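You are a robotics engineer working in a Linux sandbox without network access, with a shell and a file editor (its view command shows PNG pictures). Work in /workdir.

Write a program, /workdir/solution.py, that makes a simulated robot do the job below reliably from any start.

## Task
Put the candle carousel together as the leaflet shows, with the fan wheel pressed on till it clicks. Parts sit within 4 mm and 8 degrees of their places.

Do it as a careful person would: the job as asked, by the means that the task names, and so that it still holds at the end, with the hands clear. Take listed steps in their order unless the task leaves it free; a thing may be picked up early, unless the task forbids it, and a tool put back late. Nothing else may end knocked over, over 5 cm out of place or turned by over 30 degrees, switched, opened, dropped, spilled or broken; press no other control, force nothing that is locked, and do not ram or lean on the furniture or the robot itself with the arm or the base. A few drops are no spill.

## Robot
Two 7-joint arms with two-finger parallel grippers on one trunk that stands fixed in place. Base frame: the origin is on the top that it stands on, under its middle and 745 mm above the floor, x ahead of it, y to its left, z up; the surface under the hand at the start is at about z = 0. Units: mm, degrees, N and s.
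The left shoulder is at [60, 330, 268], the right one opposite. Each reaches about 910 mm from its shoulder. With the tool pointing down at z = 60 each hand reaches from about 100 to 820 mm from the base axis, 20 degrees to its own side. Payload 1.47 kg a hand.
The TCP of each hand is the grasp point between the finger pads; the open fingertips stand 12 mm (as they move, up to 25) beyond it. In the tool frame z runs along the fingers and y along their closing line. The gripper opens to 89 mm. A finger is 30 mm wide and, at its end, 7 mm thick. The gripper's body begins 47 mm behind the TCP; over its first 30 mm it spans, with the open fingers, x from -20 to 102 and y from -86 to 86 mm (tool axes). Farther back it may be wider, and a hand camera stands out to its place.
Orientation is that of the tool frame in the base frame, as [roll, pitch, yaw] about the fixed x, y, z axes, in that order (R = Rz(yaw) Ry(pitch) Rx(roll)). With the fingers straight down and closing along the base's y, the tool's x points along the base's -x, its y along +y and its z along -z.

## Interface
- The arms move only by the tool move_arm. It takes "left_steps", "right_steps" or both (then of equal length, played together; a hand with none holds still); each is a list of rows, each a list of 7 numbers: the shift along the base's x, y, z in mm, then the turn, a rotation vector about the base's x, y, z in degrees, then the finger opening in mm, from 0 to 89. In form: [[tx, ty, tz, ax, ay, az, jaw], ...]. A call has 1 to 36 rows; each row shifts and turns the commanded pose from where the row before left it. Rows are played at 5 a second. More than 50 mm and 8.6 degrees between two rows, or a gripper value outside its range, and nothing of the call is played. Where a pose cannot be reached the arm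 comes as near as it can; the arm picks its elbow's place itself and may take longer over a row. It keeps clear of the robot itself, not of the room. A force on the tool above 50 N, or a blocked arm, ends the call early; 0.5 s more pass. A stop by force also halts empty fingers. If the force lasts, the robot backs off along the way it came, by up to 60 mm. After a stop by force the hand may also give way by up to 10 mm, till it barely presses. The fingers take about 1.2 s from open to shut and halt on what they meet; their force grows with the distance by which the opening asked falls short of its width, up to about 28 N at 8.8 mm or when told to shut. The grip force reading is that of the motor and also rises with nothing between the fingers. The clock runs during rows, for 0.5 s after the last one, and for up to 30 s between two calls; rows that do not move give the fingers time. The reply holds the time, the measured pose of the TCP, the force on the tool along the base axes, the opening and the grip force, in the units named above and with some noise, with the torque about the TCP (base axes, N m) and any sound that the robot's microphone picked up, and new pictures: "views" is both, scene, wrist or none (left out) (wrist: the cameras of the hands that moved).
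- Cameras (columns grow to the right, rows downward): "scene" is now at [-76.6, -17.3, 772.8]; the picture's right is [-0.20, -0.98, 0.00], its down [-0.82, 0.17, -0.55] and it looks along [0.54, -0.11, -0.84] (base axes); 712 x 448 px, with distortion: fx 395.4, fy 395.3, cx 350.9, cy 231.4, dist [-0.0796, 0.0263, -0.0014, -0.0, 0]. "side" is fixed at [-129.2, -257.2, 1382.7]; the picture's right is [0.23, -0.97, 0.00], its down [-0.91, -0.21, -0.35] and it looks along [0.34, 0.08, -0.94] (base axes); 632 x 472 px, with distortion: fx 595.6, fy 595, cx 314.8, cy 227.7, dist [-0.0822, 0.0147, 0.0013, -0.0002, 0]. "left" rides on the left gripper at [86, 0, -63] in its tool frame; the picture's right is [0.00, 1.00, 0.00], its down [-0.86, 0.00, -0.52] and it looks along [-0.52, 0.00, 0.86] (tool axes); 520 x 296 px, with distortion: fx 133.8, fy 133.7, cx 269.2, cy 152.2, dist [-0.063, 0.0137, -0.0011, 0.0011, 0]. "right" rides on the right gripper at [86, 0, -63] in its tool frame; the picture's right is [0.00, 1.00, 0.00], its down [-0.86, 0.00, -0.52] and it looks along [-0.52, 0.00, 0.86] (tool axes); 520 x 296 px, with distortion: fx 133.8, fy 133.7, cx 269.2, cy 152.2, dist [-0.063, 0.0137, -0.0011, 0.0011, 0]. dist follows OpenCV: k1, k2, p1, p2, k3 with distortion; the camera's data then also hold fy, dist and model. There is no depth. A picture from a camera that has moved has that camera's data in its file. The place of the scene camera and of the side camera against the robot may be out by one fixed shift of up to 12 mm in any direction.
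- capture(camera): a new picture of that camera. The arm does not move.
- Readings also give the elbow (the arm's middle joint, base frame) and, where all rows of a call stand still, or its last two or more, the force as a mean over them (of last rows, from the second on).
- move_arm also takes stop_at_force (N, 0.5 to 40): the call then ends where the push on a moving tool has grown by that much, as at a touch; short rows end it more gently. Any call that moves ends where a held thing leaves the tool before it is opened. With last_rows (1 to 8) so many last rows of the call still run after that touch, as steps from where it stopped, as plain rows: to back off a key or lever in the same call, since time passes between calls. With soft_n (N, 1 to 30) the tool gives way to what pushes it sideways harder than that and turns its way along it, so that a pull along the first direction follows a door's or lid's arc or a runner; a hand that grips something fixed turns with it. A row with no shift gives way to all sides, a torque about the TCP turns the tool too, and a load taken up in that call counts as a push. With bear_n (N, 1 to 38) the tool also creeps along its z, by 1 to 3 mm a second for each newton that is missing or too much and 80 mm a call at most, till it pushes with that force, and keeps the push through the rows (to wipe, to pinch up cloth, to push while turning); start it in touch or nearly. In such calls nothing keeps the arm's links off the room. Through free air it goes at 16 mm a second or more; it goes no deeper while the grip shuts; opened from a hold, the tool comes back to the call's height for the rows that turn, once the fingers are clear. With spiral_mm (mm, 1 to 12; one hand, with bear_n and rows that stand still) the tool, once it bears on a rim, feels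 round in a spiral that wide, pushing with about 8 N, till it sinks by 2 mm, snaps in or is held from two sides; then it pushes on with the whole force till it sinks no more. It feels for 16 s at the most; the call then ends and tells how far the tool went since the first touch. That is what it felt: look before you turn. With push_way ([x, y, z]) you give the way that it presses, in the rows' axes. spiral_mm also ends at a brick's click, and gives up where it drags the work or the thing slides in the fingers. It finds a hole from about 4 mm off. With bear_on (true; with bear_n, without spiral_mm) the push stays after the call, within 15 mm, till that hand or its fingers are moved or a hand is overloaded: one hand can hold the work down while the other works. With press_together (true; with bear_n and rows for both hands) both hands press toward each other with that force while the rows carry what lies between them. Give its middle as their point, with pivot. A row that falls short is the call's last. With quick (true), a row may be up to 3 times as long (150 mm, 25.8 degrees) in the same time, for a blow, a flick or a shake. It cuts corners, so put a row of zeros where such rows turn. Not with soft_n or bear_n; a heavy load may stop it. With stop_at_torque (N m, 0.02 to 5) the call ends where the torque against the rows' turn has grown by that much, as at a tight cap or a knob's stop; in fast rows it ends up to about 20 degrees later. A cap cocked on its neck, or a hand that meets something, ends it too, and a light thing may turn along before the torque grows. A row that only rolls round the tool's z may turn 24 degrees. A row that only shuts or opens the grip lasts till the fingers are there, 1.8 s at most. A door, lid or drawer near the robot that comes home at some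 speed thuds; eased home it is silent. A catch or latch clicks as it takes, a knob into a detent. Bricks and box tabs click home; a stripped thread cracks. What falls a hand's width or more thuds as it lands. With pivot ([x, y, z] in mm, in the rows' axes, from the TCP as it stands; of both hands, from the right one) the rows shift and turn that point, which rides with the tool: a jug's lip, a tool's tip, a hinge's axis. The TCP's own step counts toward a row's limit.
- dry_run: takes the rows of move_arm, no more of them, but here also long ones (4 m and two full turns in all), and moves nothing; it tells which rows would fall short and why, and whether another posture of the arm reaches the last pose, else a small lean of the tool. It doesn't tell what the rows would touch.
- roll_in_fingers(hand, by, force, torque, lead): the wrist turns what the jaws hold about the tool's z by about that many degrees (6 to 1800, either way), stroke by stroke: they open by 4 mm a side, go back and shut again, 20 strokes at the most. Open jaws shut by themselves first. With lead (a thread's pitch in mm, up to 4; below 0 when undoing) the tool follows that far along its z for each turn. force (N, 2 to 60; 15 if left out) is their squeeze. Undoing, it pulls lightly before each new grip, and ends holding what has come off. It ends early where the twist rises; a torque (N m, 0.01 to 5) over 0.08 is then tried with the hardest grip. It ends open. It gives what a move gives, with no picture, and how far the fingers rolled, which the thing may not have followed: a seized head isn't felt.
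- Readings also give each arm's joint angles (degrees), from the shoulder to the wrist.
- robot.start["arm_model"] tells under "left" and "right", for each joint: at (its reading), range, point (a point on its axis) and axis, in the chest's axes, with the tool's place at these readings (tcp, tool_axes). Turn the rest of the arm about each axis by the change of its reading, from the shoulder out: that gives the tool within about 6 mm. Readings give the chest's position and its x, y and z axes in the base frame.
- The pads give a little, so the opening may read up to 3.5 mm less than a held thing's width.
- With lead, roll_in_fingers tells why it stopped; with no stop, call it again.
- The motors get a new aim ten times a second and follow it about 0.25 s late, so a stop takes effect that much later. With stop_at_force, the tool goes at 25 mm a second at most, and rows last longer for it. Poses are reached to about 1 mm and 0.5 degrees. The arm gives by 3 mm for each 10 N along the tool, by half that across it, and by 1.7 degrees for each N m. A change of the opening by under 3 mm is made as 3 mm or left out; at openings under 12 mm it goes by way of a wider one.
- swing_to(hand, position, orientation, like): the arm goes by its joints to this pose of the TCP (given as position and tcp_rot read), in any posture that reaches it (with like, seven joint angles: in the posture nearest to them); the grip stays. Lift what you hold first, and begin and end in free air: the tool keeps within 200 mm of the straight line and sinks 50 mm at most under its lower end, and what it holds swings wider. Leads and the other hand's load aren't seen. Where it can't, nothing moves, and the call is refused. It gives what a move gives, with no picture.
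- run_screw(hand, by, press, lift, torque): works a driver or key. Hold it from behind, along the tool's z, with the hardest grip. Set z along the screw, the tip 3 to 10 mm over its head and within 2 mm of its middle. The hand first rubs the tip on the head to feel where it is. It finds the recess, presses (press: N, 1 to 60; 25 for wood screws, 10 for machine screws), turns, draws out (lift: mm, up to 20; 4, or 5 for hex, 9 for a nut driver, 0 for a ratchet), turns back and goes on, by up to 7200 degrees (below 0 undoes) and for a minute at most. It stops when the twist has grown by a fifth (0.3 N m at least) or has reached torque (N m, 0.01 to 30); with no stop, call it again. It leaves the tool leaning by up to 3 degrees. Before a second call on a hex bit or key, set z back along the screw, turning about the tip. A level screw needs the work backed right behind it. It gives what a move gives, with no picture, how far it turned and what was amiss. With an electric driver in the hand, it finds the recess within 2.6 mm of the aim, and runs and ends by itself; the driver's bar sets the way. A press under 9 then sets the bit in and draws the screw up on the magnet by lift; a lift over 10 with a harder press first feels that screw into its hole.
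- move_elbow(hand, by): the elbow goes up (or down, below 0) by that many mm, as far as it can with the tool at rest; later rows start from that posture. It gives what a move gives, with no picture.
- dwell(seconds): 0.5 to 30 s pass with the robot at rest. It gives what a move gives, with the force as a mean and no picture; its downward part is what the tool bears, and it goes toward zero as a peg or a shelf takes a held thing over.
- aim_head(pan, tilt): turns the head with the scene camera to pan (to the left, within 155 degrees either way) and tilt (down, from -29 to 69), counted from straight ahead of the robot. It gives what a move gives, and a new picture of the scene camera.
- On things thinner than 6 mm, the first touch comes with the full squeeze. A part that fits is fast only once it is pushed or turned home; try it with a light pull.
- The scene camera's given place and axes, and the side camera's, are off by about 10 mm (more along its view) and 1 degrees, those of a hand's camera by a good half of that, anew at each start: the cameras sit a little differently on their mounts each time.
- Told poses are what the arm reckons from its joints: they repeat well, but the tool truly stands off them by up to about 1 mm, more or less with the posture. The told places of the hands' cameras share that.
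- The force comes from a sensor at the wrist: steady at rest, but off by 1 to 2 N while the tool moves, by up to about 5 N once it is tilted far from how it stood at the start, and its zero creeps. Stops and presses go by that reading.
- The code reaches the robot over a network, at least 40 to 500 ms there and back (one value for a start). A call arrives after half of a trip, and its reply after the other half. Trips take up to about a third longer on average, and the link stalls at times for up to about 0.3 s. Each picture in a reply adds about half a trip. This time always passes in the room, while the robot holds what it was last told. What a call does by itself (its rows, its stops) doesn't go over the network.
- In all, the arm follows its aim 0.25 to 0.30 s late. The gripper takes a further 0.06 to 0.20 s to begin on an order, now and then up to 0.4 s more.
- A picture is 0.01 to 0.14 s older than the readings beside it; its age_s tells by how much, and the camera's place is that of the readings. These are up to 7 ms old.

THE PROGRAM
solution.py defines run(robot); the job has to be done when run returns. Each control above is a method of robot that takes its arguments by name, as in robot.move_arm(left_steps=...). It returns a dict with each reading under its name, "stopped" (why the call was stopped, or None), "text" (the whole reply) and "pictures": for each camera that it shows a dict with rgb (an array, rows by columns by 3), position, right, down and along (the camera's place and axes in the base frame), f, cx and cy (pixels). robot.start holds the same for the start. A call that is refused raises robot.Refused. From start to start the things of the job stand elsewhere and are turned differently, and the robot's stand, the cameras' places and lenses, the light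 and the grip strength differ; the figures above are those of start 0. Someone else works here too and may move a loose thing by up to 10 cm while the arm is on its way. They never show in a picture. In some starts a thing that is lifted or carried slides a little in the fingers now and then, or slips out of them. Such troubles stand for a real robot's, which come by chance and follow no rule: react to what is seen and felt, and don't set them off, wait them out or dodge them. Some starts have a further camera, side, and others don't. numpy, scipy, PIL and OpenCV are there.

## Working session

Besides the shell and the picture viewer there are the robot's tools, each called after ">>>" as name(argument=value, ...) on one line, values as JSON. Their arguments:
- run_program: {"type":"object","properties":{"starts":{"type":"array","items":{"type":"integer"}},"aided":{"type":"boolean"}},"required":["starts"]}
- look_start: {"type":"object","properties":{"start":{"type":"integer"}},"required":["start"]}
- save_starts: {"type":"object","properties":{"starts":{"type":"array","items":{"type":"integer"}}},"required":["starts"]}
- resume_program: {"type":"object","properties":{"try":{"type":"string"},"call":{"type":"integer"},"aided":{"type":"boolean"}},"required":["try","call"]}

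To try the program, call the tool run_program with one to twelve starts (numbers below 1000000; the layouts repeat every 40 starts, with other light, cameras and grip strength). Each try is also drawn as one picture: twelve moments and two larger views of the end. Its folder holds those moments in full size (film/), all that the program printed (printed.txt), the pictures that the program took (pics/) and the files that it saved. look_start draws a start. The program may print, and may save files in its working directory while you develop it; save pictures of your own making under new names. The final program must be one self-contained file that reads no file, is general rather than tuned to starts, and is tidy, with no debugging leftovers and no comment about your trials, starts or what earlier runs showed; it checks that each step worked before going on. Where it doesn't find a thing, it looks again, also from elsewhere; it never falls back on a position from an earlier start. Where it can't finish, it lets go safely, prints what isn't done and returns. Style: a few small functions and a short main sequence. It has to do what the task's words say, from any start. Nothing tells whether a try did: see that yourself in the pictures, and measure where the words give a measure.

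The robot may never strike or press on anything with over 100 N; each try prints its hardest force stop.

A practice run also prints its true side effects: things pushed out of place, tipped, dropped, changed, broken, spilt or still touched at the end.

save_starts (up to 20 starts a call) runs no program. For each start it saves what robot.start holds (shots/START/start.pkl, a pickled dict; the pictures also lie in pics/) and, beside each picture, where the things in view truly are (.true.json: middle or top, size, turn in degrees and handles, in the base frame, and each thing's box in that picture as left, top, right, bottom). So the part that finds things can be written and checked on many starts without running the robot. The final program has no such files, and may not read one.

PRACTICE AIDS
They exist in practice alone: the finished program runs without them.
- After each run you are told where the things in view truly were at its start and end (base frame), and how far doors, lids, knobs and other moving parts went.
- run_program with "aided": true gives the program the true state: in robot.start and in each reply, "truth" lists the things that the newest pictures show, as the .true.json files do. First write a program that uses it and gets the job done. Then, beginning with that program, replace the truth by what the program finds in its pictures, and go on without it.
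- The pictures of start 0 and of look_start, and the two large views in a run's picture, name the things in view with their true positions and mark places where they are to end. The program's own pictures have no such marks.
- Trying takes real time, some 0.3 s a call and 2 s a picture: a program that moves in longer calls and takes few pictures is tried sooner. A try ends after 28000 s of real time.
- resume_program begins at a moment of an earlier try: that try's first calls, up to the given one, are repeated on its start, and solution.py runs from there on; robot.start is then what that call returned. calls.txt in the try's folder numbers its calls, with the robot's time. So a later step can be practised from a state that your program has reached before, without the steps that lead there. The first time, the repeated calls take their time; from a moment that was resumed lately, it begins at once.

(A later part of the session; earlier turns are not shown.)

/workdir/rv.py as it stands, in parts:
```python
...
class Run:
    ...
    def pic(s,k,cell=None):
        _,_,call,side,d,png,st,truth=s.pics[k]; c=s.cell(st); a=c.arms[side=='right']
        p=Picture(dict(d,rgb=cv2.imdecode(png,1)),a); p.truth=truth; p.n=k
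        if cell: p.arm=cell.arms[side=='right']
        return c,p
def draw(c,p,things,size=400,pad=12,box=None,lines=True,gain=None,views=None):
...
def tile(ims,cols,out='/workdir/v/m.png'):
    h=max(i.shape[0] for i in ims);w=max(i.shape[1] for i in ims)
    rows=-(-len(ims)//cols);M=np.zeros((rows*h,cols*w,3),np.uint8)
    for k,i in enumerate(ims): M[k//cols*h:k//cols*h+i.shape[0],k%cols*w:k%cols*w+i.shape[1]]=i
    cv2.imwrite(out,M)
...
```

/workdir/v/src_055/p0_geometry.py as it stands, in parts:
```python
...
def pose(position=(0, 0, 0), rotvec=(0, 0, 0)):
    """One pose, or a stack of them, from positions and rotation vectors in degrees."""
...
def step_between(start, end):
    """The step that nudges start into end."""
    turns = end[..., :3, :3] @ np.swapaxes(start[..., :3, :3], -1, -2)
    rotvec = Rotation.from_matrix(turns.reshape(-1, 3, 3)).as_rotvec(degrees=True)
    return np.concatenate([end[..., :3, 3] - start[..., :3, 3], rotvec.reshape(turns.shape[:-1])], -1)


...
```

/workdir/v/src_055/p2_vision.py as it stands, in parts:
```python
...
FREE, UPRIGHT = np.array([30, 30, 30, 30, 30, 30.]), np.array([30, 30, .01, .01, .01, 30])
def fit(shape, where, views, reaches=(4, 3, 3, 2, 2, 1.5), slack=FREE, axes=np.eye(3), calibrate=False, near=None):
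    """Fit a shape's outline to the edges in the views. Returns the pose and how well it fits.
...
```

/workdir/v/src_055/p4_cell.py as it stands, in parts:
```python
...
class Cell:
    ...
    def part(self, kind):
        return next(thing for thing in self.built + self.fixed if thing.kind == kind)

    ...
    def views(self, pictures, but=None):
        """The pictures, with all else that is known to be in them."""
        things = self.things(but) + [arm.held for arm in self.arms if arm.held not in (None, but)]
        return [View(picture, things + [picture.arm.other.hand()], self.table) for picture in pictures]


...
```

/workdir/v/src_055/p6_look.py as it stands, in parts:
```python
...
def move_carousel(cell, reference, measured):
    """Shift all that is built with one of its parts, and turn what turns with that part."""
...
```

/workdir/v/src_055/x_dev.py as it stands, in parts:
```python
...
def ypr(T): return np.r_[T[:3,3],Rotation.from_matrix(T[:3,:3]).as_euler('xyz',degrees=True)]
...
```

```bash
cd /workdir && grep -n -B12 -A14 "no room" runs/056_start283/trace.txt | grep -v "stopped:\|fit register\|picture" | cut -c1-170 | head -90
```

```text
496- 486  685 clear_ground 
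497- 486  685 mount vane
498- 486  685   locate vane
499- 486  685     look_closer vane[ 274.1 -364.6    9.6  -32.    12.5 -174.1] s0.80
502- 495  692       levelled vane[ 273.7 -364.2    9.9  -31.3   12.7 -173.9] s0.83 -> vane[ 273.7 -364.2    9.9  -31.3   12.7 -173.9] s0.83
503- 495  692       recognise vane [ 274.1 -364.6    9.6  -32.    12.5 -174.1] -> vane[ 273.7 -364.2    9.9  -31.3   12.7 -173.9] s0.83
504- 495  692      -> vane[ 273.7 -364.2    9.9  -31.3   12.7 -173.9] s0.83
505- 495  692    -> vane[ 273.7 -364.2    9.9  -31.3   12.7 -173.9] s0.83
506- 495  692   is_seated vane[ 273.7 -364.2    9.9  -31.3   12.7 -173.9] s0.83 -> False
507- 495  692   pick_up vane[ 273.7 -364.2    9.9  -31.3   12.7 -173.9] s0.83 vane
508: 495  695     !! plan_pick there is no room to grip the vane
509- 495  695     shove vane[ 273.7 -364.2    9.9  -31.3   12.7 -173.9] s0.83
510- 499  701       push R vane[ 273.7 -364.2    9.9  -31.3   12.7 -173.9] s0.83 [ 218.6 -384.3   29.1  179.7   22.1   -1.1]
511: 502  704     !! pick_up there is no room to grip the vane
512: 502  704   !! mount there is no room to grip the vane
513- 502  704 mount vane
514- 502  704   locate vane
515- 502  704     look_closer vane[ 367.  -436.    19.    -1.3    0.8   88.3] s0.89
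518- 507  709       levelled vane[ 369.8 -438.2   17.7    0.4   -0.3   89.2] s0.87 -> vane[ 369.9 -438.2   17.9    0.    -0.    89.2] s0.90
519- 507  709       recognise vane [ 367.  -436.    19.    -1.3    0.8   88.3] -> vane[ 369.9 -438.2   17.9    0.    -0.    89.2] s0.90
520- 507  709      -> vane[ 369.9 -438.2   17.9    0.    -0.    89.2] s0.90
521- 507  709    -> vane[ 369.9 -438.2   17.9    0.    -0.    89.2] s0.90
522- 507  709   is_seated vane[ 369.9 -438.2   17.9    0.    -0.    89.2] s0.90 -> False
523- 507  709   pick_up vane[ 369.9 -438.2   17.9    0.    -0.    89.2] s0.90 vane
524- 507  710     plan_pick vane[ 369.9 -438.2   17.9    0.    -0.    89.2] s0.90 vane -> cost 5.3 w10 tip[22.   0.  12.5] z[ 0.  0. -1.] lean 0 R
525- 507  710     take R vane[ 369.9 -438.2   17.9    0.    -0.    89.2] s0.90 cost 5.3 w10 tip[22.   0.  12.5] z[ 0.  0. -1.] lean 0
--
721- 705  981   locate vane
722- 705  981     look_closer vane[ 273.2 -394.8    9.9  -31.3   12.7 -173.9] s0.83
725- 716  989       levelled vane[ 267.5 -404.1   50.2  163.    23.4 -168.6] s-0.45 -> vane[ 267.5 -404.1   50.2  163.    23.4 -168.6] s-0.45
726- 716  989       recognise vane [ 273.2 -394.8    9.9  -31.3   12.7 -173.9] -> vane[ 267.5 -404.1   50.2  163.    23.4 -168.6] s-0.45
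727- 716  990       find vane vane[342.6 -36.1 168.    0.    0.   30.7] s1.00 vane[325.2 -26.3 168.    0.   -0.   90.7] s1.00 finial[501.3  32.6   0.2   0.1   0.4  28.9] 
728- 716  990       levelled vane[ 258.  -358.3   10.8  -28.5   13.6 -133.6] s0.83 -> vane[ 258.  -358.3   10.8  -28.5   13.6 -133.6] s0.83
729- 716  990      -> vane[ 258.  -358.3   10.8  -28.5   13.6 -133.6] s0.83
730- 716  990    -> vane[ 258.  -358.3   10.8  -28.5   13.6 -133.6] s0.83
731- 716  990   is_seated vane[ 258.  -358.3   10.8  -28.5   13.6 -133.6] s0.83 -> False
732- 716  990   pick_up vane[ 258.  -358.3   10.8  -28.5   13.6 -133.6] s0.83 vane
733: 716  992     !! plan_pick there is no room to grip the vane
734- 716  992     shove vane[ 258.  -358.3   10.8  -28.5   13.6 -133.6] s0.83
735- 720  997       push R vane[ 258.  -358.3   10.8  -28.5   13.6 -133.6] s0.83 [ 260.7 -360.8   48.7 -168.    39.    93.2]
736: 723 1001     !! pick_up there is no room to grip the vane
737: 723 1001   !! mount there is no room to grip the vane
738- 723 1001 mount vane
739- 723 1001   locate vane
740- 723 1001     look_closer vane[ 218.4 -357.4   10.8  -28.5   13.6 -133.6] s0.83
743- 732 1008       levelled vane[ 238.  -376.8   32.1  108.1   11.5 -130.2] s-0.70 -> vane[ 238.  -376.8   32.1  108.1   11.5 -130.2] s-0.70
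744- 732 1008       recognise vane [ 218.4 -357.4   10.8  -28.5   13.6 -133.6] -> vane[ 238.  -376.8   32.1  108.1   11.5 -130.2] s-0.70
745- 732 1008       find vane vane[342.6 -36.1 168.    0.    0.   30.7] s1.00 vane[325.2 -26.3 168.    0.   -0.   90.7] s1.00 finial[501.3  32.6   0.2   0.1   0.4  28.9] 
746- 732 1008       levelled vane[ 229.1 -352.6    1.6  -32.3    8.5 -121.8] s0.78 -> vane[ 229.1 -352.6    1.6  -32.3    8.5 -121.8] s0.78
747- 732 1008      -> vane[ 229.1 -352.6    1.6  -32.3    8.5 -121.8] s0.78
748- 732 1008    -> vane[ 229.1 -352.6    1.6  -32.3    8.5 -121.8] s0.78
749- 732 1008   is_seated vane[ 229.1 -352.6    1.6  -32.3    8.5 -121.8] s0.78 -> False
750- 732 1008   pick_up vane[ 229.1 -352.6    1.6  -32.3    8.5 -121.8] s0.78 vane
751: 732 1010     !! plan_pick there is no room to grip the vane
752- 732 1010     shove vane[ 229.1 -352.6    1.6  -32.3    8.5 -121.8] s0.78
753- 734 1016       push R vane[ 229.1 -352.6    1.6  -32.3    8.5 -121.8] s0.78 [ 237.8 -321.4   44.1  160.7   -4.2 -135.3]
754: 737 1019     !! pick_up there is no room to grip the vane
755: 737 1019   !! mount there is no room to grip the vane
756- 737 1019 mount vane
757- 737 1019   locate vane
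758- 737 1019     look_closer vane[ 199.9 -381.1    1.6  -32.3    8.5 -121.8] s0.78
761- 745 1026       levelled vane[ 213.2 -377.2    7.6  -27.3   12.3 -120.1] s0.32 -> vane[ 213.2 -377.2    7.6  -27.3   12.3 -120.1] s0.32
762- 745 1026       recognise vane [ 199.9 -381.1    1.6  -32.3    8.5 -121.8] -> vane[ 213.2 -377.2    7.6  -27.3   12.3 -120.1] s0.32
763- 745 1027       find vane vane[342.6 -36.1 168.    0.    0.   30.7] s1.00 vane[325.2 -26.3 168.    0.   -0.   90.7] s1.00 finial[501.3  32.6   0.2   0.1   0.4  28.9] 
764- 745 1027       levelled vane[ 213.3 -376.7    1.9  -33.3    8.6 -121. ] s0.70 -> vane[ 213.3 -376.7    1.9  -33.3    8.6 -121. ] s0.70
765- 745 1027      -> vane[ 213.3 -376.7    1.9  -33.3    8.6 -121. ] s0.70
766- 745 1027    -> vane[ 213.3 -376.7    1.9  -33.3    8.6 -121. ] s0.70
767- 745 1027   is_seated vane[ 213.3 -376.7    1.9  -33.3    8.6 -121. ] s0.70 -> False
768- 745 1027   pick_up vane[ 213.3 -376.7    1.9  -33.3    8.6 -121. ] s0.70 vane
769- 745 1028     plan_pick vane[ 213.3 -376.7    1.9  -33.3    8.6 -121. ] s0.70 vane -> cost 6.0 w10 tip[22.   0.  13.8] z[ 0.  0. -1.] lean 23 R
```

```bash
cd /workdir && cat src/p6_look.py
```

```text
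# ---------------------------------------------------------------- looking

def overview(cell, jitter=0, height=250):
    """Pictures of the whole table from this height, or from higher up where something is in the way."""
    half, pictures = cell.high[1] - cell.middle(), []
    for arm in cell.arms:
        room = cell.room(arm)
        for x, y in ((260, .1), (440, .1), (440, .41), (260, .41), (260, .72), (440, .72)):
            tool = pose((x, cell.middle() + arm.sign * y * half, height)) @ pointing_down(-90 * arm.sign)
            tool = nudged(tool, jitter * CHANCE.uniform(-1, 1, 6) * [60, 20, 0, 0, 0, 50])
            tools = raised(tool + np.zeros((6, 1, 1)), np.arange(0, 180, 30)[:, None])
            try:
                go(cell, arm, tools[room.hand_gap(tools, 89).argmax()])
                arm.set_jaw(89)
                pictures.append(arm.picture())
            except Trouble as trouble:
                print('A view is left out:', trouble)
    if not pictures:
        raise Trouble('no hand gets a view of the table')
    return pictures


def calibrate(cell, arm, base, pictures):
    """Find out how a hand camera truly sits, from close pictures of the base. Returns the base."""
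    pictures = [picture for picture in pictures if picture.arm is arm]
    for x, y, z, yaw, tilt in ((0, 0, 105, -100, 0), (0, 0, 105, -40, 0), (0, 0, 105, 50, 0), (-40, 60, 135, -50, 25)):
        above = pose((*base.pose[:2, 3] + [x, arm.sign * y], 230)) @ pointing_down(arm.sign * yaw, tilt)
        go(cell, arm, above)
        arm.glide(raised(above, z - 230), pace=5, stop_at_force=5)
        pictures.append(arm.picture())
        arm.glide(above)
    views = cell.views(pictures, base)
    where, _ = fit(base.shape, base.pose, views, (16, 12, 8, 6), UPRIGHT / [3, 3, 1, 1, 1, 3000], calibrate=True)
    where = examine('base', where, views).pose
    return Thing('base', *fit(base.shape, where, views, (4, 3, 3, 2, 2, 1.5, 1.5, 1.5), UPRIGHT, calibrate=True))


def find_furniture(cell, kind, pictures):
    views = cell.views(pictures)
    poses = search(kind, views, (100, cell.low[1], 0), (*cell.high[:2], 30))
    return max((examine(kind, where, views) for where in poses[:2]), key=lambda thing: thing.sure)


def find_parts(cell, pictures):
    """Find all the parts that are not yet in their places. Those by the base come first, before the carousel overhangs them."""
    kinds = collections.Counter(KIT) - collections.Counter(thing.kind for thing in cell.built)
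    cell.loose = find(kinds.elements(), pictures, cell.fixed + cell.built, cell.table, *cell.over_table(140))
    cell.loose.sort(key=lambda part: length(part.middle() - cell.part('base').middle()))


def survey(cell):
    """Get to know the table, the cameras, the furniture and the parts."""
    for arm in cell.arms:
        unfold(cell, arm)
    for jitter in (0, 1, 1):
        pictures = overview(cell, jitter)
        cell.table = find_table(pictures)
        base = find_furniture(cell, 'base', pictures)
        bases = [calibrate(cell, arm, base, pictures) for arm in cell.arms]
        if min(each.sure for each in bases) > .3 and apart(bases[0].pose, bases[1].pose) < 5:
            break
    else:
        raise Trouble('the base is not found')
    cell.table = find_table(pictures)
    cell.set_walls(*np.sort(cell.table[:, :2], 0)[2], np.sort(cell.table[:, 1])[1])
    cell.built.append(bases[0])
    for kind in ('rack', 'tray', 'leaflet'):
        cell.fixed.append(find_furniture(cell, kind, pictures))
    cell.fixed.append(Thing('stand', cell.fixed[-1].pose))
    find_parts(cell, pictures)


def vantages(arm, room, spots, distance, liked):
    """Poses for a close look at some spots: the tools, their postures, their costs and their directions from there."""
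    middle = (spots.min(0) + spots.max(0)) / 2
    yaw, tilt, far = np.array(list(itertools.product(range(0, 360, 20), (liked, liked + 20, liked + 40), (1, 1.35, 1.9)))).T
    retreats = pose(np.outer(far * distance, (.276, 0, -.961)) - EYE)
    tools = pose(middle) @ pointing_down(yaw + CHANCE.uniform(0, 20), tilt) @ retreats
    eyes = placed(tools, EYE[None])
    rays = spots + unit(eyes - spots) * np.arange(12, 140, 4)[:, None, None, None]
    hidden = (room.tree.query(rays, distance_upper_bound=3)[0] < 3).any(0).mean(1)
    joints, strain = arm.reach(tools)
    folded = (-45 - joints[:, 1]).clip(0) + (joints[:, 3] - 160).clip(0)
    costs = 3 * far + 6 * hidden + (tilt - liked) / 40 + strain / 20 + folded / 5
    return tools, joints, np.where(room.arm_gap(arm, tools, joints) > 20, costs, np.inf), unit(eyes[:, 0] - middle)


def visit(cell, arm, tools, joints, costs):
    """Travel to the cheapest of these poses that there is a way to. Returns its number, or None."""
    for best in np.argsort(costs)[:min(5, np.isfinite(costs).sum())]:
        try:
            travel(cell, arm, tools[best], joints[best])
            return best
        except NoWay:
            continue
    return None


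def close_ups(cell, part, count=2):
    """Pictures of a part from nearby and from sides that lie across each other, as far as there is room."""
    arm = cell.nearer_arm(part.middle())
    park(cell, arm.other)
    spots = CHANCE.choice(part.points(), 30)
    tools, joints, costs, sides = vantages(arm, cell.room(arm), spots, 1.2 * part.shape.radius + 105, -30)
    pictures, planes = [], unit(np.cross(sides, part.pose[:3, 2]))
    while len(pictures) < count and (best := visit(cell, arm, tools, joints, costs)) is not None:
        pictures.append(arm.picture())
        costs = costs + 6 * (1 - angle(sides, sides[best]) / 70).clip(0) + 2 * (planes @ planes[best]) ** 2
    return pictures


def watchers(cell, arm, mouth, seated):
    """Bring the other hand's camera beside a seat, out of the way of the work. Returns the arms that see the seat."""
    points = arm.held.points()
    spots = [CHANCE.choice(points[points[:, 2] < points[:, 2].min() + height], 12) for height in (15, 45)]
    spots = np.concatenate([*spots, mouth + CHANCE.normal((0, 0, 3), (3, 3, 0), (12, 3))])
    tools, joints, costs, sides = vantages(arm.other, cell.room(arm.other, parked=False), spots, 150, -45)
    for tool in (seated, backed(seated, arm.grip.standoff)):
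        swept = Room(arm.body(arm.joints) + (tool - arm.tool)[:3, 3], posture=arm.joints)
        costs[swept.arm_gap(arm.other, tools, joints) < 18] = np.inf
    placed_well = visit(cell, arm.other, tools, joints, costs - 4 * abs(sides @ arm.tool[:3, 1])) is not None
    return [arm, arm.other] if placed_well else [arm]


def levelled(part, views):
    """The part set upright, if the views agree with that nearly as well."""
    if angle(part.pose[:3, 2], UP) < 15:
        level = nudged(part.pose @ pose(part.shape.middle), np.r_[0, 0, 0, np.degrees(np.cross(part.pose[:3, 2], UP))])
        upright = best_fit(part.kind, [level @ pose(-part.shape.middle)], views, (3, 2, 1.5, 1.5), (30, 30, 30, .01, .01, 30))
        if upright.sure > part.sure - .1:
            return upright
    return part


def recognise(cell, kind, where, views):
    """The part that the views show at about this pose. A free seat there is preferred if it fits nearly as well."""
    part = levelled(examine(kind, where, views), views)
    for seat in free_seats(cell, STEP_OF[kind]):
        if length((seat - where)[:3, 3]) < 12:
            seated = best_fit(kind, [seat], views, (3, 2, 1.5, 1.5), (1, 1, .3, .3, .3, .3))
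            if seated.sure > max(.25, part.sure - .1):
                return seated
    return part


def look_closer(cell, part):
    """Measure a loose part from close by, or find it round about. Returns None if it is not to be seen."""
    for _ in range(3):
        pictures, aim = close_ups(cell, part), part.middle()
        if not pictures:
            break
        cell.loose.remove(part)
        views, kinds = cell.views(pictures), wanted(cell, part.kind)
        offers = [recognise(cell, kind, part.pose, views) for kind in kinds]
        if seats_under(cell, offers[0]):
            cell.loose.append(offers[0])
            return offers[0]
        if max(offer.sure for offer in offers) < .7:
            low, high = np.clip([aim * FLAT - 140, aim + 140], *cell.over_table(aim[2] + 80))
            offers += [levelled(offer, views) for offer in find(kinds, pictures, cell.things(), cell.table, low, high)]
        part = max(offers, key=lambda offer: offer.sure)
        if part.sure < .35:
            return None
        cell.loose.append(part)
        if length(part.middle() - aim) < 25:
            return part
    return None


def wanted(cell, kind):
    """This kind, and the one that may be taken for it while that is still loose."""
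    return [kind] + [twin for twin in TWINS if kind in TWINS and twin != kind and all(thing.kind != twin for thing in cell.built)]


def candidates(cell, kind):
    """What may be a part of this kind: the known ones, then what new looks show, however faintly, or what sits in a seat."""
    for height in (None, 250, 180):
        traces = []
        if height:
            pictures = overview(cell, 1, height)
            find_parts(cell, pictures)
            traces = search(kind, cell.views(pictures), *cell.over_table(140))
            traces = [*free_seats(cell, STEP_OF[kind]), *traces[length((traces - cell.part('base').pose)[:, :2, 3]) > 130][:3]]
        yield from [thing for each in wanted(cell, kind) for thing in cell.loose if thing.kind == each]
        for where in traces:
            cell.loose.append(Thing(kind, where))
            yield cell.loose[-1]


def locate(cell, kind):
    """A loose part of this kind, well measured."""
    for candidate in candidates(cell, kind):
        part = look_closer(cell, candidate)
        if part and part.kind == kind:
            return part
    raise Trouble(f'no {kind} is to be seen')


def move_carousel(cell, reference, measured):
    """Shift all that is built with one of its parts, and turn what turns with that part."""
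    step = step_between(reference.pose, measured)
    about = pose(reference.pose[:3, 3])
    for thing in cell.built:
        spin = step[5] * ((thing.kind in SPINNING) == (reference.kind in SPINNING))
        thing.pose = shifted(about @ turn('z', spin) @ inverse(about) @ thing.pose, step[:3] * FLAT)


def track(cell, kind, pictures):
    """Measure where the carousel stands and how it is turned, by one of its parts."""
    reference = cell.part(kind)
    views = cell.views(pictures, reference)
    spins = np.array([0, -10, 10, -22, 22, -45, 45] if kind in SPINNING else [0])
    slack = UPRIGHT / [6, 6, 1, 1, 1, 6]
    fits = [fit(reference.shape, reference.pose @ turn('z', spin), views, (6, 4, 3, 2, 2, 1.5), slack) for spin in spins]
    where, score = fits[np.argmax([score for _, score in fits] - abs(spins) / 2000)]
    if score > .25:
        move_carousel(cell, reference, where)
    elif kind != 'base':
        track(cell, 'base', pictures)
    else:
        centre = reference.pose[:3, 3]
        base = examine('base', search('base', views, centre - (200, 200, 0), centre + (200, 200, 30))[0], views)
        if base.sure > .4:
            choices = base.pose @ turn('z', [0, 120, 240])
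            move_carousel(cell, reference, choices[angle(choices[:, :3, 0], reference.pose[:3, 0]).argmin()])


def register(cell, picture, thing, spot):
    """Correct a picture's place, so that it shows a thing round a spot just where it is taken to be. Returns how well it does."""
    views = cell.views([picture], thing)
    where, score = fit(thing.shape, thing.pose, views, (3, 2, 1.5, 1.5), (2, 2, .01, .01, .01, .01), near=spot)
    picture.told, picture.tool = shifted([picture.told, picture.tool], thing.pose[:3, 3] - where[:3, 3])
    return score


def measure_held(cell, arm, pictures):
    """Measure how the part sits in the fingers. Only a second camera can tell whether it has slid or tipped."""
    part, axes = arm.held, arm.tool[:3, :3]
    views = [view for view in cell.views(pictures, part) if view.outline(part.shape, part.pose)]
    if len(views) < 2:
        slips, slack = [part.pose], (.5, 1, .1, .1, .1, .1)
    else:
        pad, slack = arm.tool @ pose((0, 0, 15)), (3, 2, 3, .7, 2, .7)
        tips = pad @ turn('y', [0, -7, 7, -15, 15, -28, 28]) @ inverse(pad)
        slips = [tip @ raised(part.pose, -slide) for slide in (0, 5, 10) for tip in tips]
    if views:
        poses = np.array([fit(part.shape, slip, views, (4, 3, 2, 2, 1.5), slack, axes)[0] for slip in slips])
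        scores = np.array([[fit(part.shape, where, [view], (1.5,))[1] for view in views] for where in poses])
        merits = scores.mean(1) + .15 * contrast(views, poses, part.shape.probes(300, 8))
        best = np.argmax(merits + .06 * (np.arange(len(poses)) == 0))
        if scores[best].max() > .2:
            arm.hold(part, poses[best])
```

```bash
cd /workdir && cat src/p2_vision.py; sed -n 527,625p runs/056_start281/trace.txt | grep -v "stopped:\|lower" | cut -c1-170
```

```text
# ---------------------------------------------------------------- pictures

def colour_features(rgb):
    red, green, blue = np.moveaxis(np.log(np.maximum(rgb, 0) + 6), -1, 0)
    return np.stack([green - red - (blue - red) / 3, blue - red, red], -1)


def colour_shares(rgb, table_colour):
    """How much each pixel looks like each colour. Small dim spots are holes, and pale spots amid gold are glints."""
    features = colour_features(rgb) - table_colour
    likely = np.array([(1 + (((features - middle) / spread) ** 2).sum(-1) / 6) ** -4.5 / np.prod(spread)
                       for middle, spread in np.array(list(COLOURS.values()), np.float32)])
    shares = likely / likely.sum(0)
    light = rgb.sum(-1).clip(0) + 10
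    around = cv2.morphologyEx(light, cv2.MORPH_CLOSE, cv2.getStructuringElement(cv2.MORPH_ELLIPSE, (17, 17)))
    shares[0] = np.maximum(shares[0], np.clip(2.4 - 3 * light / around, 0, 1))
    glints = np.minimum(2 * cv2.blur(shares[GOLD], (5, 5)), shares[WHITE] + shares[WOOD])
    shares[GOLD] = np.maximum(shares[GOLD], glints * (cv2.blur(shares[WOOD], (15, 15)) < .3))
    return shares


def pick(image, pixels, outside):
    """The image's values at these pixels."""
    x, y = np.moveaxis(np.round(pixels).astype(int), -1, 0)
    inside = (x >= 0) & (y >= 0) & (x < image.shape[1]) & (y < image.shape[0])
    return np.where(inside, image[y * inside, x * inside], outside)


class Picture:
    """A hand camera's picture, freed of distortion, with each pixel's share of each colour."""

    def __init__(self, data, arm):
        self.arm, self.tool, self.width = arm, arm.tool, arm.width
        self.told = np.eye(4)
        self.told[:3] = np.c_[data['right'], data['down'], data['along'], placed(arm.tool, EYE[None])[0]]
        self.focus = np.array([data['f'], data.get('fy', data['f'])])
        self.centre = np.array([data['cx'], data['cy']])
        self.size = data['rgb'].shape[1::-1]
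        lens = np.r_[np.c_[np.diag(self.focus), self.centre], [[0, 0, 1]]]
        maps = cv2.initUndistortRectifyMap(lens, np.array(data.get('dist', np.zeros(5))), None, lens, self.size, cv2.CV_32FC1)
        self.rgb = cv2.remap(np.ascontiguousarray(data['rgb'], np.uint8), *maps, cv2.INTER_CUBIC, borderMode=cv2.BORDER_REPLICATE)
        if arm.table_colour is None:
            arm.table_colour = self.table_colour()
        shares = (255 * colour_shares(cv2.GaussianBlur(np.float32(self.rgb), (0, 0), .5), arm.table_colour)).astype(np.uint8)
        self.shares = np.array([*shares, *(cv2.dilate(share, np.ones((3, 3))) for share in shares)])

    def table_colour(self):
        """The greenest of the large areas before the robot is the table."""
        pixels, _ = self.project(np.mgrid[100:420:4, -300:300:4, 0:1].reshape(3, -1).T)
        x, y = pixels[pick(self.hand_depths(), pixels, 0) > 1e3].round().astype(int).T
        features = colour_features(cv2.blur(np.float32(self.rgb), (3, 3))[y, x])
        features = features[abs(features[:, 0] - np.percentile(features[:, 0], 80)) < .04]
        return np.percentile(features, [50, 70, 50], axis=0).diagonal().astype(np.float32)

    def camera(self):
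        return self.told @ self.arm.mount_error

    def project(self, points):
        """Pixels and depths of points."""
        seen = local(self.camera(), points)
        return seen[..., :2] / np.maximum(seen[..., 2:], 1) * self.focus + self.centre, seen[..., 2]

    def hand_depths(self):
        depths = np.full(self.size[::-1], 1e4, np.float32)
        for pixels, depth in zip(*self.project(placed(self.tool, hand_corners(self.width).reshape(-1, 8, 3)))):
            if depth.min() > 5:
                cv2.fillConvexPoly(depths, cv2.convexHull(pixels.round().astype(np.int32)), 20)
        return cv2.erode(depths, np.ones((3, 3)))

    def edges(self, pixels, normals, colours, reach):
        """How far out along each normal the likeliest edge of that colour lies, and how clear it is."""
        band = 2 + int(reach / 1.5)
        offsets = np.arange(-2 * reach - band - 1, 2 * reach + band + 1.5) / 2
        x, y = np.moveaxis(pixels[:, None] + offsets[:, None] * normals[:, None], -1, 0).astype(np.float32)
        profile = cv2.remap(np.float32(self.rgb), x, y, cv2.INTER_LINEAR, borderMode=cv2.BORDER_REPLICATE)
        slope = length(np.roll(profile, 1, 1) - np.roll(profile, -1, 1)) / (length(profile).mean(1, keepdims=True) + 40)
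        rows = y.clip(0, self.size[1] - 1) + np.float32(colours[:, None] * self.size[1])
        total = cv2.remap(self.shares.reshape(-1, self.size[0]), x, rows, cv2.INTER_LINEAR).cumsum(1) / (255. * band)
        at = np.arange(band + 1, len(offsets) - band - 1)
        inside, outside = total[:, at - 1] - total[:, at - band - 1], total[:, at + band + 1] - total[:, at + 1]
        before, here, after = slope[:, at - 1], slope[:, at], slope[:, at + 1]
        clear = np.tanh(here / .08) * np.sqrt(inside + .01) * (1 - .7 * outside) * (here >= np.maximum(before, after))
        best = np.arange(len(x)), (clear * here ** .25 / (1 + (offsets[at] / reach) ** 2)).argmax(1)
        fine = (after - before)[best] / np.maximum(2 * here - before - after, 1e-4)[best] / 4
        return offsets[at][best[1]] + fine.clip(-.25, .25), clear[best]


class View:
    """A picture with the depth and colour that the known things give each pixel."""

    def __init__(self, picture, things, table=None):
        self.picture = picture
        nearest = np.full(picture.size[::-1], 8e4, np.float32)
        for thing in things:
            pixels, depth = picture.project(thing.points())
            shown = (depth > 20) & ((pixels > 0) & (pixels < np.array(picture.size) - 1)).all(1)
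            codes = np.float32(8 * depth.round() + thing.shape.skin_colours)
            halves = (.8 * thing.shape.spacing * picture.focus[0] / depth + .6).astype(int).clip(1, 8)
            for half in np.unique(halves[shown]):
                layer, these = np.full_like(nearest, 8e4), shown & (halves == half)
                np.minimum.at(layer, tuple(pixels[these].round().astype(int).T[::-1]), codes[these])
                nearest = np.minimum(nearest, cv2.erode(layer, np.ones((2 * half + 1,) * 2)))
        self.depths = np.minimum(nearest // 8 + 5, picture.hand_depths())
        expected = np.where(nearest < 8e4, nearest % 8, TABLE).astype(int)
        plain = (expected != WHITE) & ((nearest < 8e4) | self.sees(table))
        self.usual = np.where(plain, np.take_along_axis(picture.shares, expected[None], 0)[0].clip(64), np.uint8(255))

    def sees(self, table):
        """Which pixels look at the table."""
        mask = np.full(self.depths.shape, table is None, np.uint8)
        if table is not None:
            pixels, depth = self.picture.project(np.linspace(table, np.roll(table, 1, 0), 60).reshape(-1, 3))
            cv2.fillConvexPoly(mask, cv2.convexHull(pixels[depth > 5].round().astype(np.int32)), 1)
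        return mask > 0

    def outline(self, shape, where):
        """Visible points on the shape's colour borders: place, pixel, outward normal and colour."""
        picture = self.picture
        corners = placed(where, shape.corners)
        pixels, depth = picture.project(corners)
        low, high = (limit.reduceat(np.c_[pixels, depth], shape.ends[:-1]) for limit in (np.minimum, np.maximum))
        shown = np.flatnonzero((low[:, 2] > 15) & (low[:, :2] < picture.size).all(1) & (high[:, :2] > 0).all(1))
        if not len(shown):
            return None
        origin = np.maximum(low[shown, :2].min(0) - 3, 0)
        extent = np.minimum(high[shown, :2].max(0) + 3, picture.size) - origin
        canvas = np.full((3 * extent[::-1] + 2).astype(int), -1, np.int8)
        eye = local(where, picture.camera()[None, :3, 3])[0, 2]
        sides = []
        for piece in shown[np.argsort(-abs(shape.heights[shown] - eye), kind='stable')]:
            drawn = (48 * (pixels[shape.ends[piece]:shape.ends[piece + 1]] - origin)).astype(np.int32)
            hull = cv2.convexHull(drawn, returnPoints=False)[:, 0]
            cv2.fillConvexPoly(canvas, drawn[hull], int(shape.colours[piece]), shift=4)
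            hull = hull + shape.ends[piece]
            sides.append(np.c_[hull, np.append(hull[1:], hull[0]), 0 * hull + shape.colours[piece]])
        first, second, colours = np.concatenate(sides).T
        spans = pixels[second] - pixels[first]
        reached = np.append(0, np.cumsum(length(spans)))
        along = np.interp(np.arange(0, reached[-1] - .1, max(1., reached[-1] / 1500)), reached, np.arange(len(reached)))
        side, part = along.astype(int), along[:, None] % 1
        points = corners[first[side]] * (1 - part) + corners[second[side]] * part
        normals, colours = unit(spans[side, ::-1] * [1, -1]), colours[side]
        pixels, depth = picture.project(points)
        inner, outer = (pick(canvas, 3 * (pixels + way * normals - origin), -2) for way in (-.6, .9))
        keep = (inner == colours) & (outer != colours) & (outer != -2) & (pick(self.depths, pixels, 0) > depth)
        keep &= ((pixels > 3) & (pixels < np.array(picture.size) - 4)).all(1)
        return (points[keep], pixels[keep], normals[keep], colours[keep]) if keep.sum() > 5 else None


def support(views, points, colours):
    """How much better the views agree with things of these colours at these points than with none."""
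    logs = np.log(np.arange(25, 281), dtype=np.float32)
    total, weight = 0, 3e-6
    for view in views:
        pixels, depth = view.picture.project(points)
        x, y = (pixels[..., k].round().astype(int).clip(0, view.picture.size[k] - 1) for k in (0, 1))
        seen = (abs(pixels[..., 0] - x) + abs(pixels[..., 1] - y) <= 1) & (depth > 40) & (depth < view.depths[y, x])
        share, usual = view.picture.shares[colours, y, x], view.usual[y, x]
        trust = seen * (1 - np.minimum(share, usual) / 300) / (depth ** 2 + 1)
        total = total + trust * (logs[share] - logs[usual])
        weight = weight + trust
    return total / weight


FREE, UPRIGHT = np.array([30, 30, 30, 30, 30, 30.]), np.array([30, 30, .01, .01, .01, 30])


def fit(shape, where, views, reaches=(4, 3, 3, 2, 2, 1.5), slack=FREE, axes=np.eye(3), calibrate=False, near=None):
    """Fit a shape's outline to the edges in the views. Returns the pose and how well it fits.

    slack tells how far each shift along the axes, and each turn about them, may stray.
    With calibrate the camera's mount is fitted too. With near, the edges next to that point count most.
    """
    start = where = where @ pose(shape.middle)
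    score, arm, frame = 0, views[0].picture.arm, block_diag(axes, axes, np.eye(6))
    for reach in reaches:
        normal = frame * (reach / np.r_[slack, 6, 6, 6, .7, .7, .7]) ** 2 @ frame.T
        pull = normal @ np.r_[step_between(where, start), step_between(arm.mount_error, np.eye(4))]
        merits = []
        for view in views:
            outline = view.outline(shape, where @ pose(-shape.middle))
            if outline is None:
                continue
            points, pixels, normals, colours = outline
            offset, clear = view.picture.edges(pixels, normals, colours, reach)
            camera = view.picture.camera()
            seen = local(camera, points)
            slope = np.c_[normals, -(normals * seen[:, :2]).sum(1) / seen[:, 2]] * view.picture.focus[0] / seen[:, 2:]
            push = slope @ camera[:3, :3].T
            jacobian = np.c_[push, np.radians(np.cross(points - where[:3, 3], push)),
                             -calibrate * np.c_[slope, np.radians(np.cross(seen, slope))]]
            weight = clear ** 2 / (1 + (offset / (.4 * reach)) ** 2)
            if near is not None:
                spread = 200 + length(points - near) ** 2
                weight *= (spread.min() / spread) ** 2
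            normal += jacobian.T @ (jacobian * weight[:, None])
            pull += jacobian.T @ (weight * offset)
            merits.append(clear * np.exp(-offset ** 2 / 1.5))
        if not merits:
            return start @ pose(-shape.middle), 0.
        step = np.linalg.solve(normal, pull)
        where = nudged(where, step[:6])
        if calibrate:
            arm.mount_error = arm.mount_error @ pose(step[6:9], step[9:])
        score = np.concatenate(merits).sum() / (sum(map(len, merits)) + 10)
    return where @ pose(-shape.middle), score


def contrast(views, poses, probes):
    """How well a shape at these poses is filled with its colours, with little of them around it and no part under the table."""
    points, colours = placed(poses[:, None], probes[0]), probes[1]
    on, off = np.moveaxis(support(views, points, colours + [[NEARBY], [0]]), 1, 0)
    return (on - .7 * off.clip(-.6) - .7).mean(1) + (points[:, 0, :, 2].min(1) + 3).clip(None, 0) / 10


def guesses(kind, views, low, high, count):
    """Random poses of a thing, standing, lying or anyhow, that put a point of it where its colour is seen."""
    shape = SHAPES[kind]
    main = np.bincount(shape.skin_colours).argmax()
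    places = CHANCE.uniform(low, high, (min(int(np.prod(np.subtract(high, low)) / 200), 300000), 3))
    places[:, 2] = low[2] + (places[:, 2] - low[2]) * CHANCE.choice([.15, 1], len(places))
    odds = support(views, places, main + NEARBY) - .2
    best = np.argsort(-odds)[:max(50, (odds > .1).sum())]
    _, cells, crowds = np.unique(places[best] // 25, axis=0, return_inverse=True, return_counts=True)
    odds = odds[best].clip(.01) ** 2 / (crowds[cells] + 5)
    places = places[CHANCE.choice(best, count, p=odds / odds.sum())]
    yaw, roll, spin = CHANCE.uniform(-180, 180, (3, count))
    roll = np.choose(np.arange(count) % 4, [0, 90 * np.sign(roll), roll, 0])
    poses = turn('z', yaw / 30) if kind in FURNITURE else turn('z', yaw) @ turn('x', roll) @ turn('z', spin * (kind != 'vane'))
    anchors = CHANCE.choice(shape.skin[shape.skin_colours == main], count)
    return shifted(poses, (places - placed(poses, anchors[:, None])[:, 0]) * [1, 1, kind not in FURNITURE])


def rivals(poses, merit):
    """How many better poses there are next to each."""
    return ((cdist(poses[:, :3, 3], poses[:, :3, 3]) < 20) & (merit > merit[:, None])).sum(1)


def search(kind, views, low, high):
    """The likeliest distinct poses of a thing inside a box, best first, found by trial and error."""
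    shape, fixed = SHAPES[kind], kind in FURNITURE
    probes = shape.probes(300, (15, 15, 0)) if fixed else shape.probes(60, 8)
    poses = guesses(kind, views, low, high, 100 if fixed else 600)
    merit = contrast(views, poses, probes)
    for size in np.geomspace(.3, .05, 48):
        best = np.argsort(.03 * rivals(poses @ pose(shape.middle), merit) - merit)[:max(50, int(.93 * len(merit)))]
        poses, merit = poses[best], merit[best]
        steps = CHANCE.normal(0, size, (len(poses), 6)) * (CHANCE.random((len(poses), 6)) < .5)
        steps *= np.repeat([.6 * shape.radius, 40], 3) * ([1, 1, 0, 0, 0, .3] if fixed else 1)
        tried = nudged(poses @ pose(shape.middle), steps) @ pose(-shape.middle)
        gain = contrast(views, tried, probes) - merit
        poses[gain > 0], merit = tried[gain > 0], merit + gain.clip(0)
    order = np.argsort(-merit)
    return poses[order[rivals(poses[order] @ pose(shape.middle), merit[order]) == 0]]


def doubt(kind, views, poses):
    """What speaks against a part being this way up: a post would stand on its head, or the views lack a vane's peg."""
    if kind != 'vane':
        return .2 * (kind == 'post') * (poses[:, 2, 2] < -.9)
    peg = SHAPES[kind].skin[SHAPES[kind].skin[:, 2] < 5]
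    return -.12 * support(views, placed(poses, peg), WOOD).mean(1).clip(None, 0)


def best_fit(kind, starts, views, reaches, slack):
    """The best of the fits from these poses: the thing, with how sure it is."""
    shape, fixed = SHAPES[kind], kind in FURNITURE
    poses, scores = map(np.array, zip(*(fit(shape, start, views[:12 if fixed else 4], reaches, slack) for start in starts)))
    sure = scores + contrast(views, poses, shape.probes(300, (15, 15, 0) if fixed else 8)) / 2
    sure += .06 * (poses[:, 2, 2] > .98) - doubt(kind, views, poses)
    return Thing(kind, poses[sure.argmax()], sure.max())


def examine(kind, where, views):
    """Fit a thing near this pose, trying its lookalikes and using the nearest views."""
    middle = SHAPES[kind].middle
    views = sorted(views, key=lambda view: length(local(view.picture.camera(), placed(where, middle[None]))[0] * [2, 2, 1]))
    starts = where @ pose(middle) @ LOOKALIKES.get(kind, turn('x', [0, 180])) @ pose(-middle)
    reaches, slack = ((14, 9, 6, 4, 3, 2, 1.5), UPRIGHT) if kind in FURNITURE else ((4, 3, 3, 2, 2, 1.5), FREE)
    return best_fit(kind, starts, views, reaches, slack)


def overlap(thing, other):
    """The share of a thing's surface that lies where the other thing is."""
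    return (cKDTree(other.points()).query(thing.points(), distance_upper_bound=4)[0] < 4).mean()


def find(kinds, pictures, known, table, low, high):
    """As many of the listed things as the pictures show in a box, the surest first."""
    found, kinds = [], list(kinds)
    for needed in (.65, .45, .25):
        views = [View(picture, known + found, table) for picture in pictures if kinds]
        offers = [examine(kind, where, views) for kind in dict.fromkeys(kinds)
                  for where in search(kind, views, low, high)[:kinds.count(kind) + 2]]
        for thing in sorted(offers, key=lambda offer: -offer.sure):
            parts = [other for other in known + found if other.kind in KIT]
            if thing.sure > needed and thing.kind in kinds and all(overlap(thing, other) < .3 for other in parts):
                found.append(thing)
                kinds.remove(thing.kind)
    return found


def find_table(pictures):
    """The corners of the table top."""
    grid = np.moveaxis(np.mgrid[-100:1000:5, -900:900:5, 0:1][..., 0], 0, -1)
    votes = 0
    for picture in pictures:
        pixels, depth = picture.project(grid)
        votes = votes + (pick(picture.shares[TABLE], pixels, 0) > 170) * (depth > 50)
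    mask = cv2.morphologyEx(np.uint8(votes > 1), cv2.MORPH_OPEN, np.ones((5, 5)))
    _, labels, sizes, _ = cv2.connectedComponentsWithStats(mask)
    top = grid[mask * (sizes[labels, 4] > 1000) > 0]
    return np.c_[cv2.boxPoints(cv2.minAreaRect(np.float32(top[:, :2]))), np.zeros(4)]
 627  881 mount candle
 627  881   locate candle
 627  881     look_closer candle[308.2 -23.8   2.7  -0.1  -0.1  62. ] s0.84
 634  886       picture 103 L [309.  -21.4 131.2 179.8  29.9  64.3] 
 638  888       picture 104 L [340.5 -46.7 167.5 179.8  29.9 -35.7] 
 638  888       levelled candle[308.5 -23.6   3.    0.2  -0.   55. ] s0.74 -> candle[308.6 -23.7   2.9   0.   -0.   61.5] s0.71
 638  888       recognise candle [308.2 -23.8   2.7  -0.1  -0.1  62. ] -> candle[308.6 -23.7   2.9   0.   -0.   61.5] s0.71
 638  888      -> candle[308.6 -23.7   2.9   0.   -0.   61.5] s0.71
 638  888    -> candle[308.6 -23.7   2.9   0.   -0.   61.5] s0.71
 638  888   is_seated candle[308.6 -23.7   2.9   0.   -0.   61.5] s0.71 -> False
 638  888   pick_up candle[308.6 -23.7   2.9   0.   -0.   61.5] s0.71 candle
 638  889     plan_pick candle[308.6 -23.7   2.9   0.   -0.   61.5] s0.71 candle -> cost 0.6 w14 tip[-2.6 -0.  49. ] z[-0.3 -0.  -0.9] lean 20 R
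 641  892     take R candle[308.6 -23.7   2.9   0.   -0.   61.5] s0.71 cost 0.6 w14 tip[-2.6 -0.  49. ] z[-0.3 -0.  -0.9] lean 20
 645  896       picture 105 R [ 320.3   -2.   128.2 -179.8   20.    61.7] 
 645  896       fit take [-0.3 -0.3 -0.   0.   0.   0.1] 0.38
 648  899       hold R w13.9 [-0.3 -0.1  0.1 -0.1 -0.  -0.2] 
 650  902     load candle 0.20 [0.  0.3 0.2]
 650  902   hover R candle
 653  905     watchers R [ 306.3  -24.1   76.4 -179.9   20.    63.4] -> R
 654  906     picture 106 R [ 306.4  -24.9  109.3 -179.8   20.1   63.5] 
 654  906     carousel by base [-1.7 -2.3 -1.1]
 654  906     fit register [-0.1 -0.3  0.   0.  -0.  -0. ] 0.28
 654  906     measure_held R -> 
 654  906    -> [303.8 -32.6   4.    0.    0.   62.3] R
 654  906   insert R candle [303.8 -32.6   4.    0.    0.   62.3]
 660  915     picture 107 R [ 306.3  -26.9  109.3 -179.8   19.9   62. ] 
 660  915     carousel by base [-0.5  0.4 -0.7]
 660  915     fit register [-0.1 -0.3  0.   0.  -0.  -0. ] 0.28
 660  915     measure_held R -> 
 690  964     picture 108 R [306.4 -27.2 109.1 179.8  20.2  61.6] 
 690  964     carousel by base [-0.2  0.1 -0.2]
 690  964     fit register [-0.1 -0.2  0.   0.  -0.  -0. ] 0.27
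 690  964     measure_held R -> 
 784 1112     picture 109 R [ 306.8  -27.6  109.7 -179.8   20.3   61.7] 
 784 1112     carousel by base [ 0.3  0.5 -0.5]
 784 1112     fit register [-0.2 -0.2  0.   0.  -0.   0. ] 0.27
 784 1112     measure_held R -> 
 784 1112     !! insert the candle does not go in
 784 1112   !! mount the candle does not go in
 784 1112 mount candle
 784 1112   hover R candle
 790 1119     watchers R [ 310.   -29.1   76.4 -179.9   20.    30.9] -> R L
 791 1120     picture 110 R [ 310.3  -29.4  109.1 -179.7   20.    31.1] 
 792 1121     picture 111 L [303.2 111.8 203.8 180.   45.1  91.1] 
 792 1121     fit register [ 0.3  0.3 -0.  -0.   0.  -0. ] 0.22
 792 1121     fit register [ 0.1  0.1 -0.  -0.   0.  -0. ] 0.25
 792 1122     hold R w13.6 [-2.3  0.1 -0.6 -0.1 -0.8  0. ] 
 792 1122     measure_held R -> 
 792 1122    -> [305.2 -32.6   4.    0.    0.   30.9] R L
 792 1122   insert R L candle [305.2 -32.6   4.    0.    0.   30.9]
 797 1128     picture 112 R [ 311.8  -28.4  107.4 -179.8   19.3   31.1] 
 798 1129     picture 113 L [303.2 111.8 203.8 180.   45.1  91. ] 
 798 1130     carousel by base [4.6 7.3 1.1]
 798 1130     fit register [ 0.5  1.4 -0.  -0.   0.   0. ] 0.42
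 798 1130     fit register [ 0.   0.6 -0.  -0.   0.   0. ] 0.49
 798 1130     hold R w13.6 [-0.1  0.8 -0.  -0.1 -0.2  0. ] 
 798 1130     measure_held R -> 
 801 1137     SHORT R [  0.3   0.1 -10.7  -0.1   0.1   0. ] [ 44.6  14.    3.4 124.9   5.5  59.6  12.6]
 803 1139   confirm R L candle candle[308.  -25.2   4.1   0.    0.1  31.8] s0.71
 804 1140     picture 114 R [ 329.3  -11.3  126.3 -179.6   19.2   31.9] 
 805 1140     picture 115 L [303.2 111.8 203.8 180.   45.1  91. ] 
 805 1140     carousel by base [-0.2 -0.6 -0.2]
 805 1141     levelled candle[308.5 -23.7   3.   -0.1   0.5  38. ] s0.53 -> candle[308.8 -23.6   3.   -0.    0.   40.6] s0.55
 805 1141     recognise candle [308.  -25.2   4.1   0.    0.1  31.8] -> candle[308.5 -24.2   4.    0.    0.   61.9] s0.55
 805 1141     is_seated candle[308.5 -24.2   4.    0.    0.   61.9] s0.55 -> True
 805 1141 mount candle
```

```bash
cd /workdir && export OMP_NUM_THREADS=1 && cat > a74.py <<'E'
from rv import *
r=Run('056_start281')
c0,_=r.pic(79); good=c0.part('base').pose; print(ypr(good))
ims=[]
for k in (82,83,84,88,106,110,111):
    c,p=r.pic(k); b=c.part('base'); cur=b.pose.copy()
    out=[]
    for name,start in (('cur',cur),('good',good)):
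        move_carousel(c,b,start); v=c.views([p],b)
        w,s=fit(b.shape,b.pose,v,(6,4,3,2,2,1.5),UPRIGHT/[6,6,1,1,1,6]); s0=fit(b.shape,b.pose,v,(1.5,),UPRIGHT/1000)[1]
        out.append('%s at %s s0 %.2f -> %s %.2f'%(name,step_between(good,start)[[0,1,5]],s0,step_between(good,w)[[0,1,5]],s))
    print(k,' | '.join(out))
    ims.append(draw(c,p,[b],size=480))
tile(ims[:6],3)
E
python a74.py
```

```text
[269.3 -97.2  -0.   -0.    0.    2.1]
82 cur at [0. 0. 0.] s0 0.37 -> [-1.1 -1.  -0. ] 0.44 | good at [0. 0. 0.] s0 0.37 -> [-1.1 -1.  -0. ] 0.44
83 cur at [-1.1 -1.  -0. ] s0 0.39 -> [-0.7 -1.1  0.1] 0.38 | good at [0. 0. 0.] s0 0.37 -> [-0.6 -0.8  0. ] 0.38
84 cur at [-0.7 -1.1  0.1] s0 0.32 -> [-3.3 -6.9  0.4] 0.36 | good at [0. 0. 0.] s0 0.33 -> [-3.1 -6.4  0.5] 0.33
88 cur at [-3.3 -6.9  0.4] s0 0.18 -> [-4.9 -8.9 -0.1] 0.29 | good at [0. 0. 0.] s0 0.38 -> [-0.7 -0.8 -0.1] 0.43
106 cur at [-2.4 -6.6  1.2] s0 0.17 -> [-4.1 -8.9  0.1] 0.29 | good at [0. 0. 0.] s0 0.40 -> [-0.1 -0.7 -0.1] 0.42
110 cur at [-4.4 -7.9 -1.2] s0 0.21 -> [-4.6 -6.8 -0.4] 0.23 | good at [0. 0. 0.] s0 0.43 -> [ 0.6 -0.3 -0.1] 0.46
111 cur at [-4.4 -7.9 -1.2] s0 0.25 -> [-1.2 -3.4 -1.4] 0.38 | good at [0. 0. 0.] s0 0.48 -> [-0.1 -1.  -0. ] 0.49
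```

View /workdir/v/m.png

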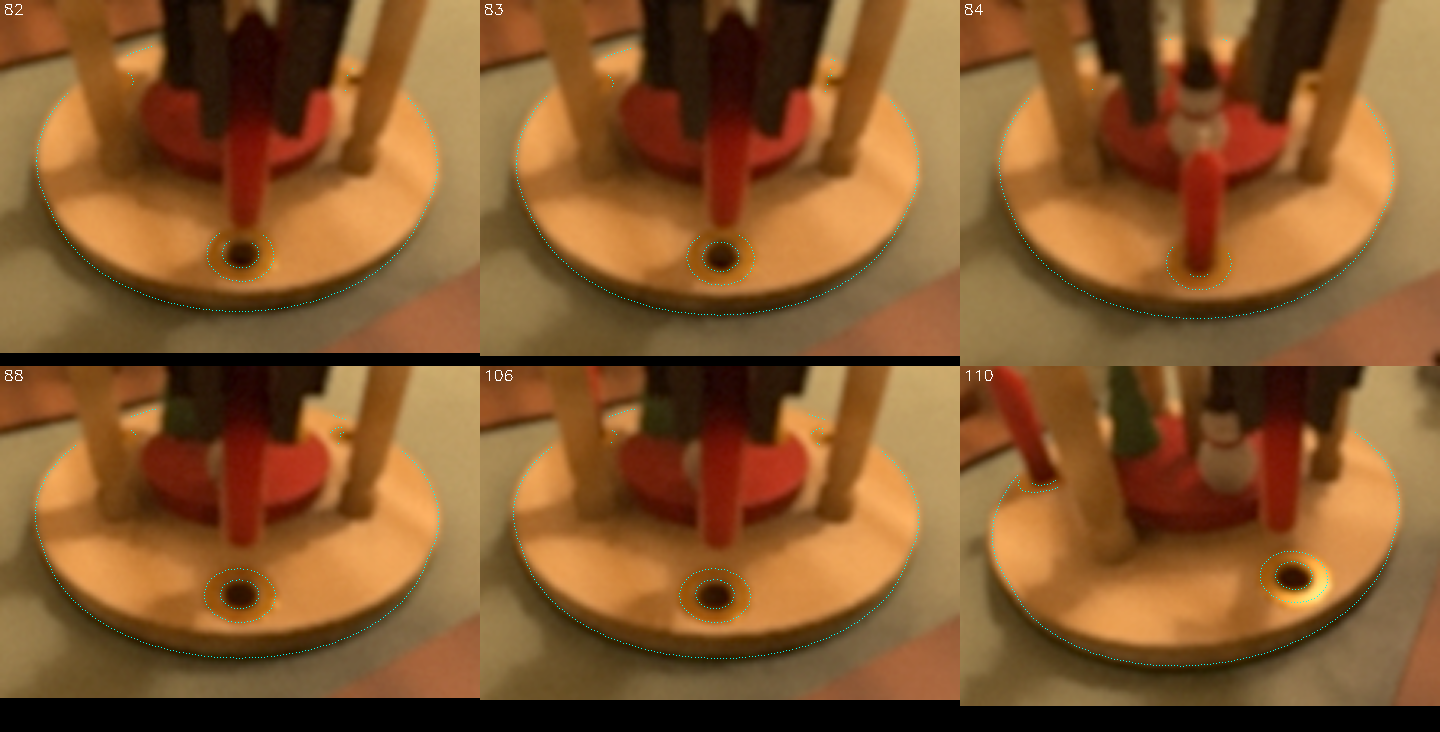

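```bash
cd /workdir && grep -H "carousel by" runs/0{36,37,41,43,45,46,53,55,56}_*/trace.txt | python -c "
import sys,re,collections
n=collections.Counter()
for l in sys.stdin:
    m=re.match(r'runs/(\S+)/trace.txt: *(\d+).*carousel by (\w+) \[(.*)\]',l); v=[float(x) for x in m[4].split()]
    n[m[3]]+=1
    if (v[0]**2+v[1]**2)**.5>2.5: print(m[1],m[2],m[3],v)
print(n)"; grep -h "watchers" runs/0{45,46,53,55,56}_*/trace.txt | grep -- "->" | awk -F'->' '{print length($2)}' | sort | uniq -c
```

```text
036_start201 425 base [-0.7, -2.7, 0.7]
036_start201 567 wheel [0.3, 2.5, -0.2]
036_start202 525 base [-0.2, 2.5, 0.1]
045_start241 522 wheel [-0.6, 3.1, -0.7]
045_start250 369 base [-1.3, -3.4, 0.1]
045_start250 395 base [1.2, 3.6, -0.2]
046_start258 499 wheel [-0.4, 2.5, -0.3]
053_start259 443 base [-0.3, 2.6, 0.3]
053_start264 365 base [-4.9, -7.7, 3.5]
055_start264 560 wheel [0.9, 2.5, 0.0]
056_start281 415 base [-2.6, -5.7, 0.3]
056_start281 441 base [-1.6, -2.1, -0.5]
056_start281 580 base [4.4, 8.8, 1.3]
056_start281 627 base [-2.0, -5.8, 1.2]
056_start281 654 base [-1.7, -2.3, -1.1]
056_start281 798 base [4.6, 7.3, 1.1]
Counter({'base': 1581, 'wheel': 1489, 'turntable': 597, 'crown': 190})
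     48 2
    983 4
```

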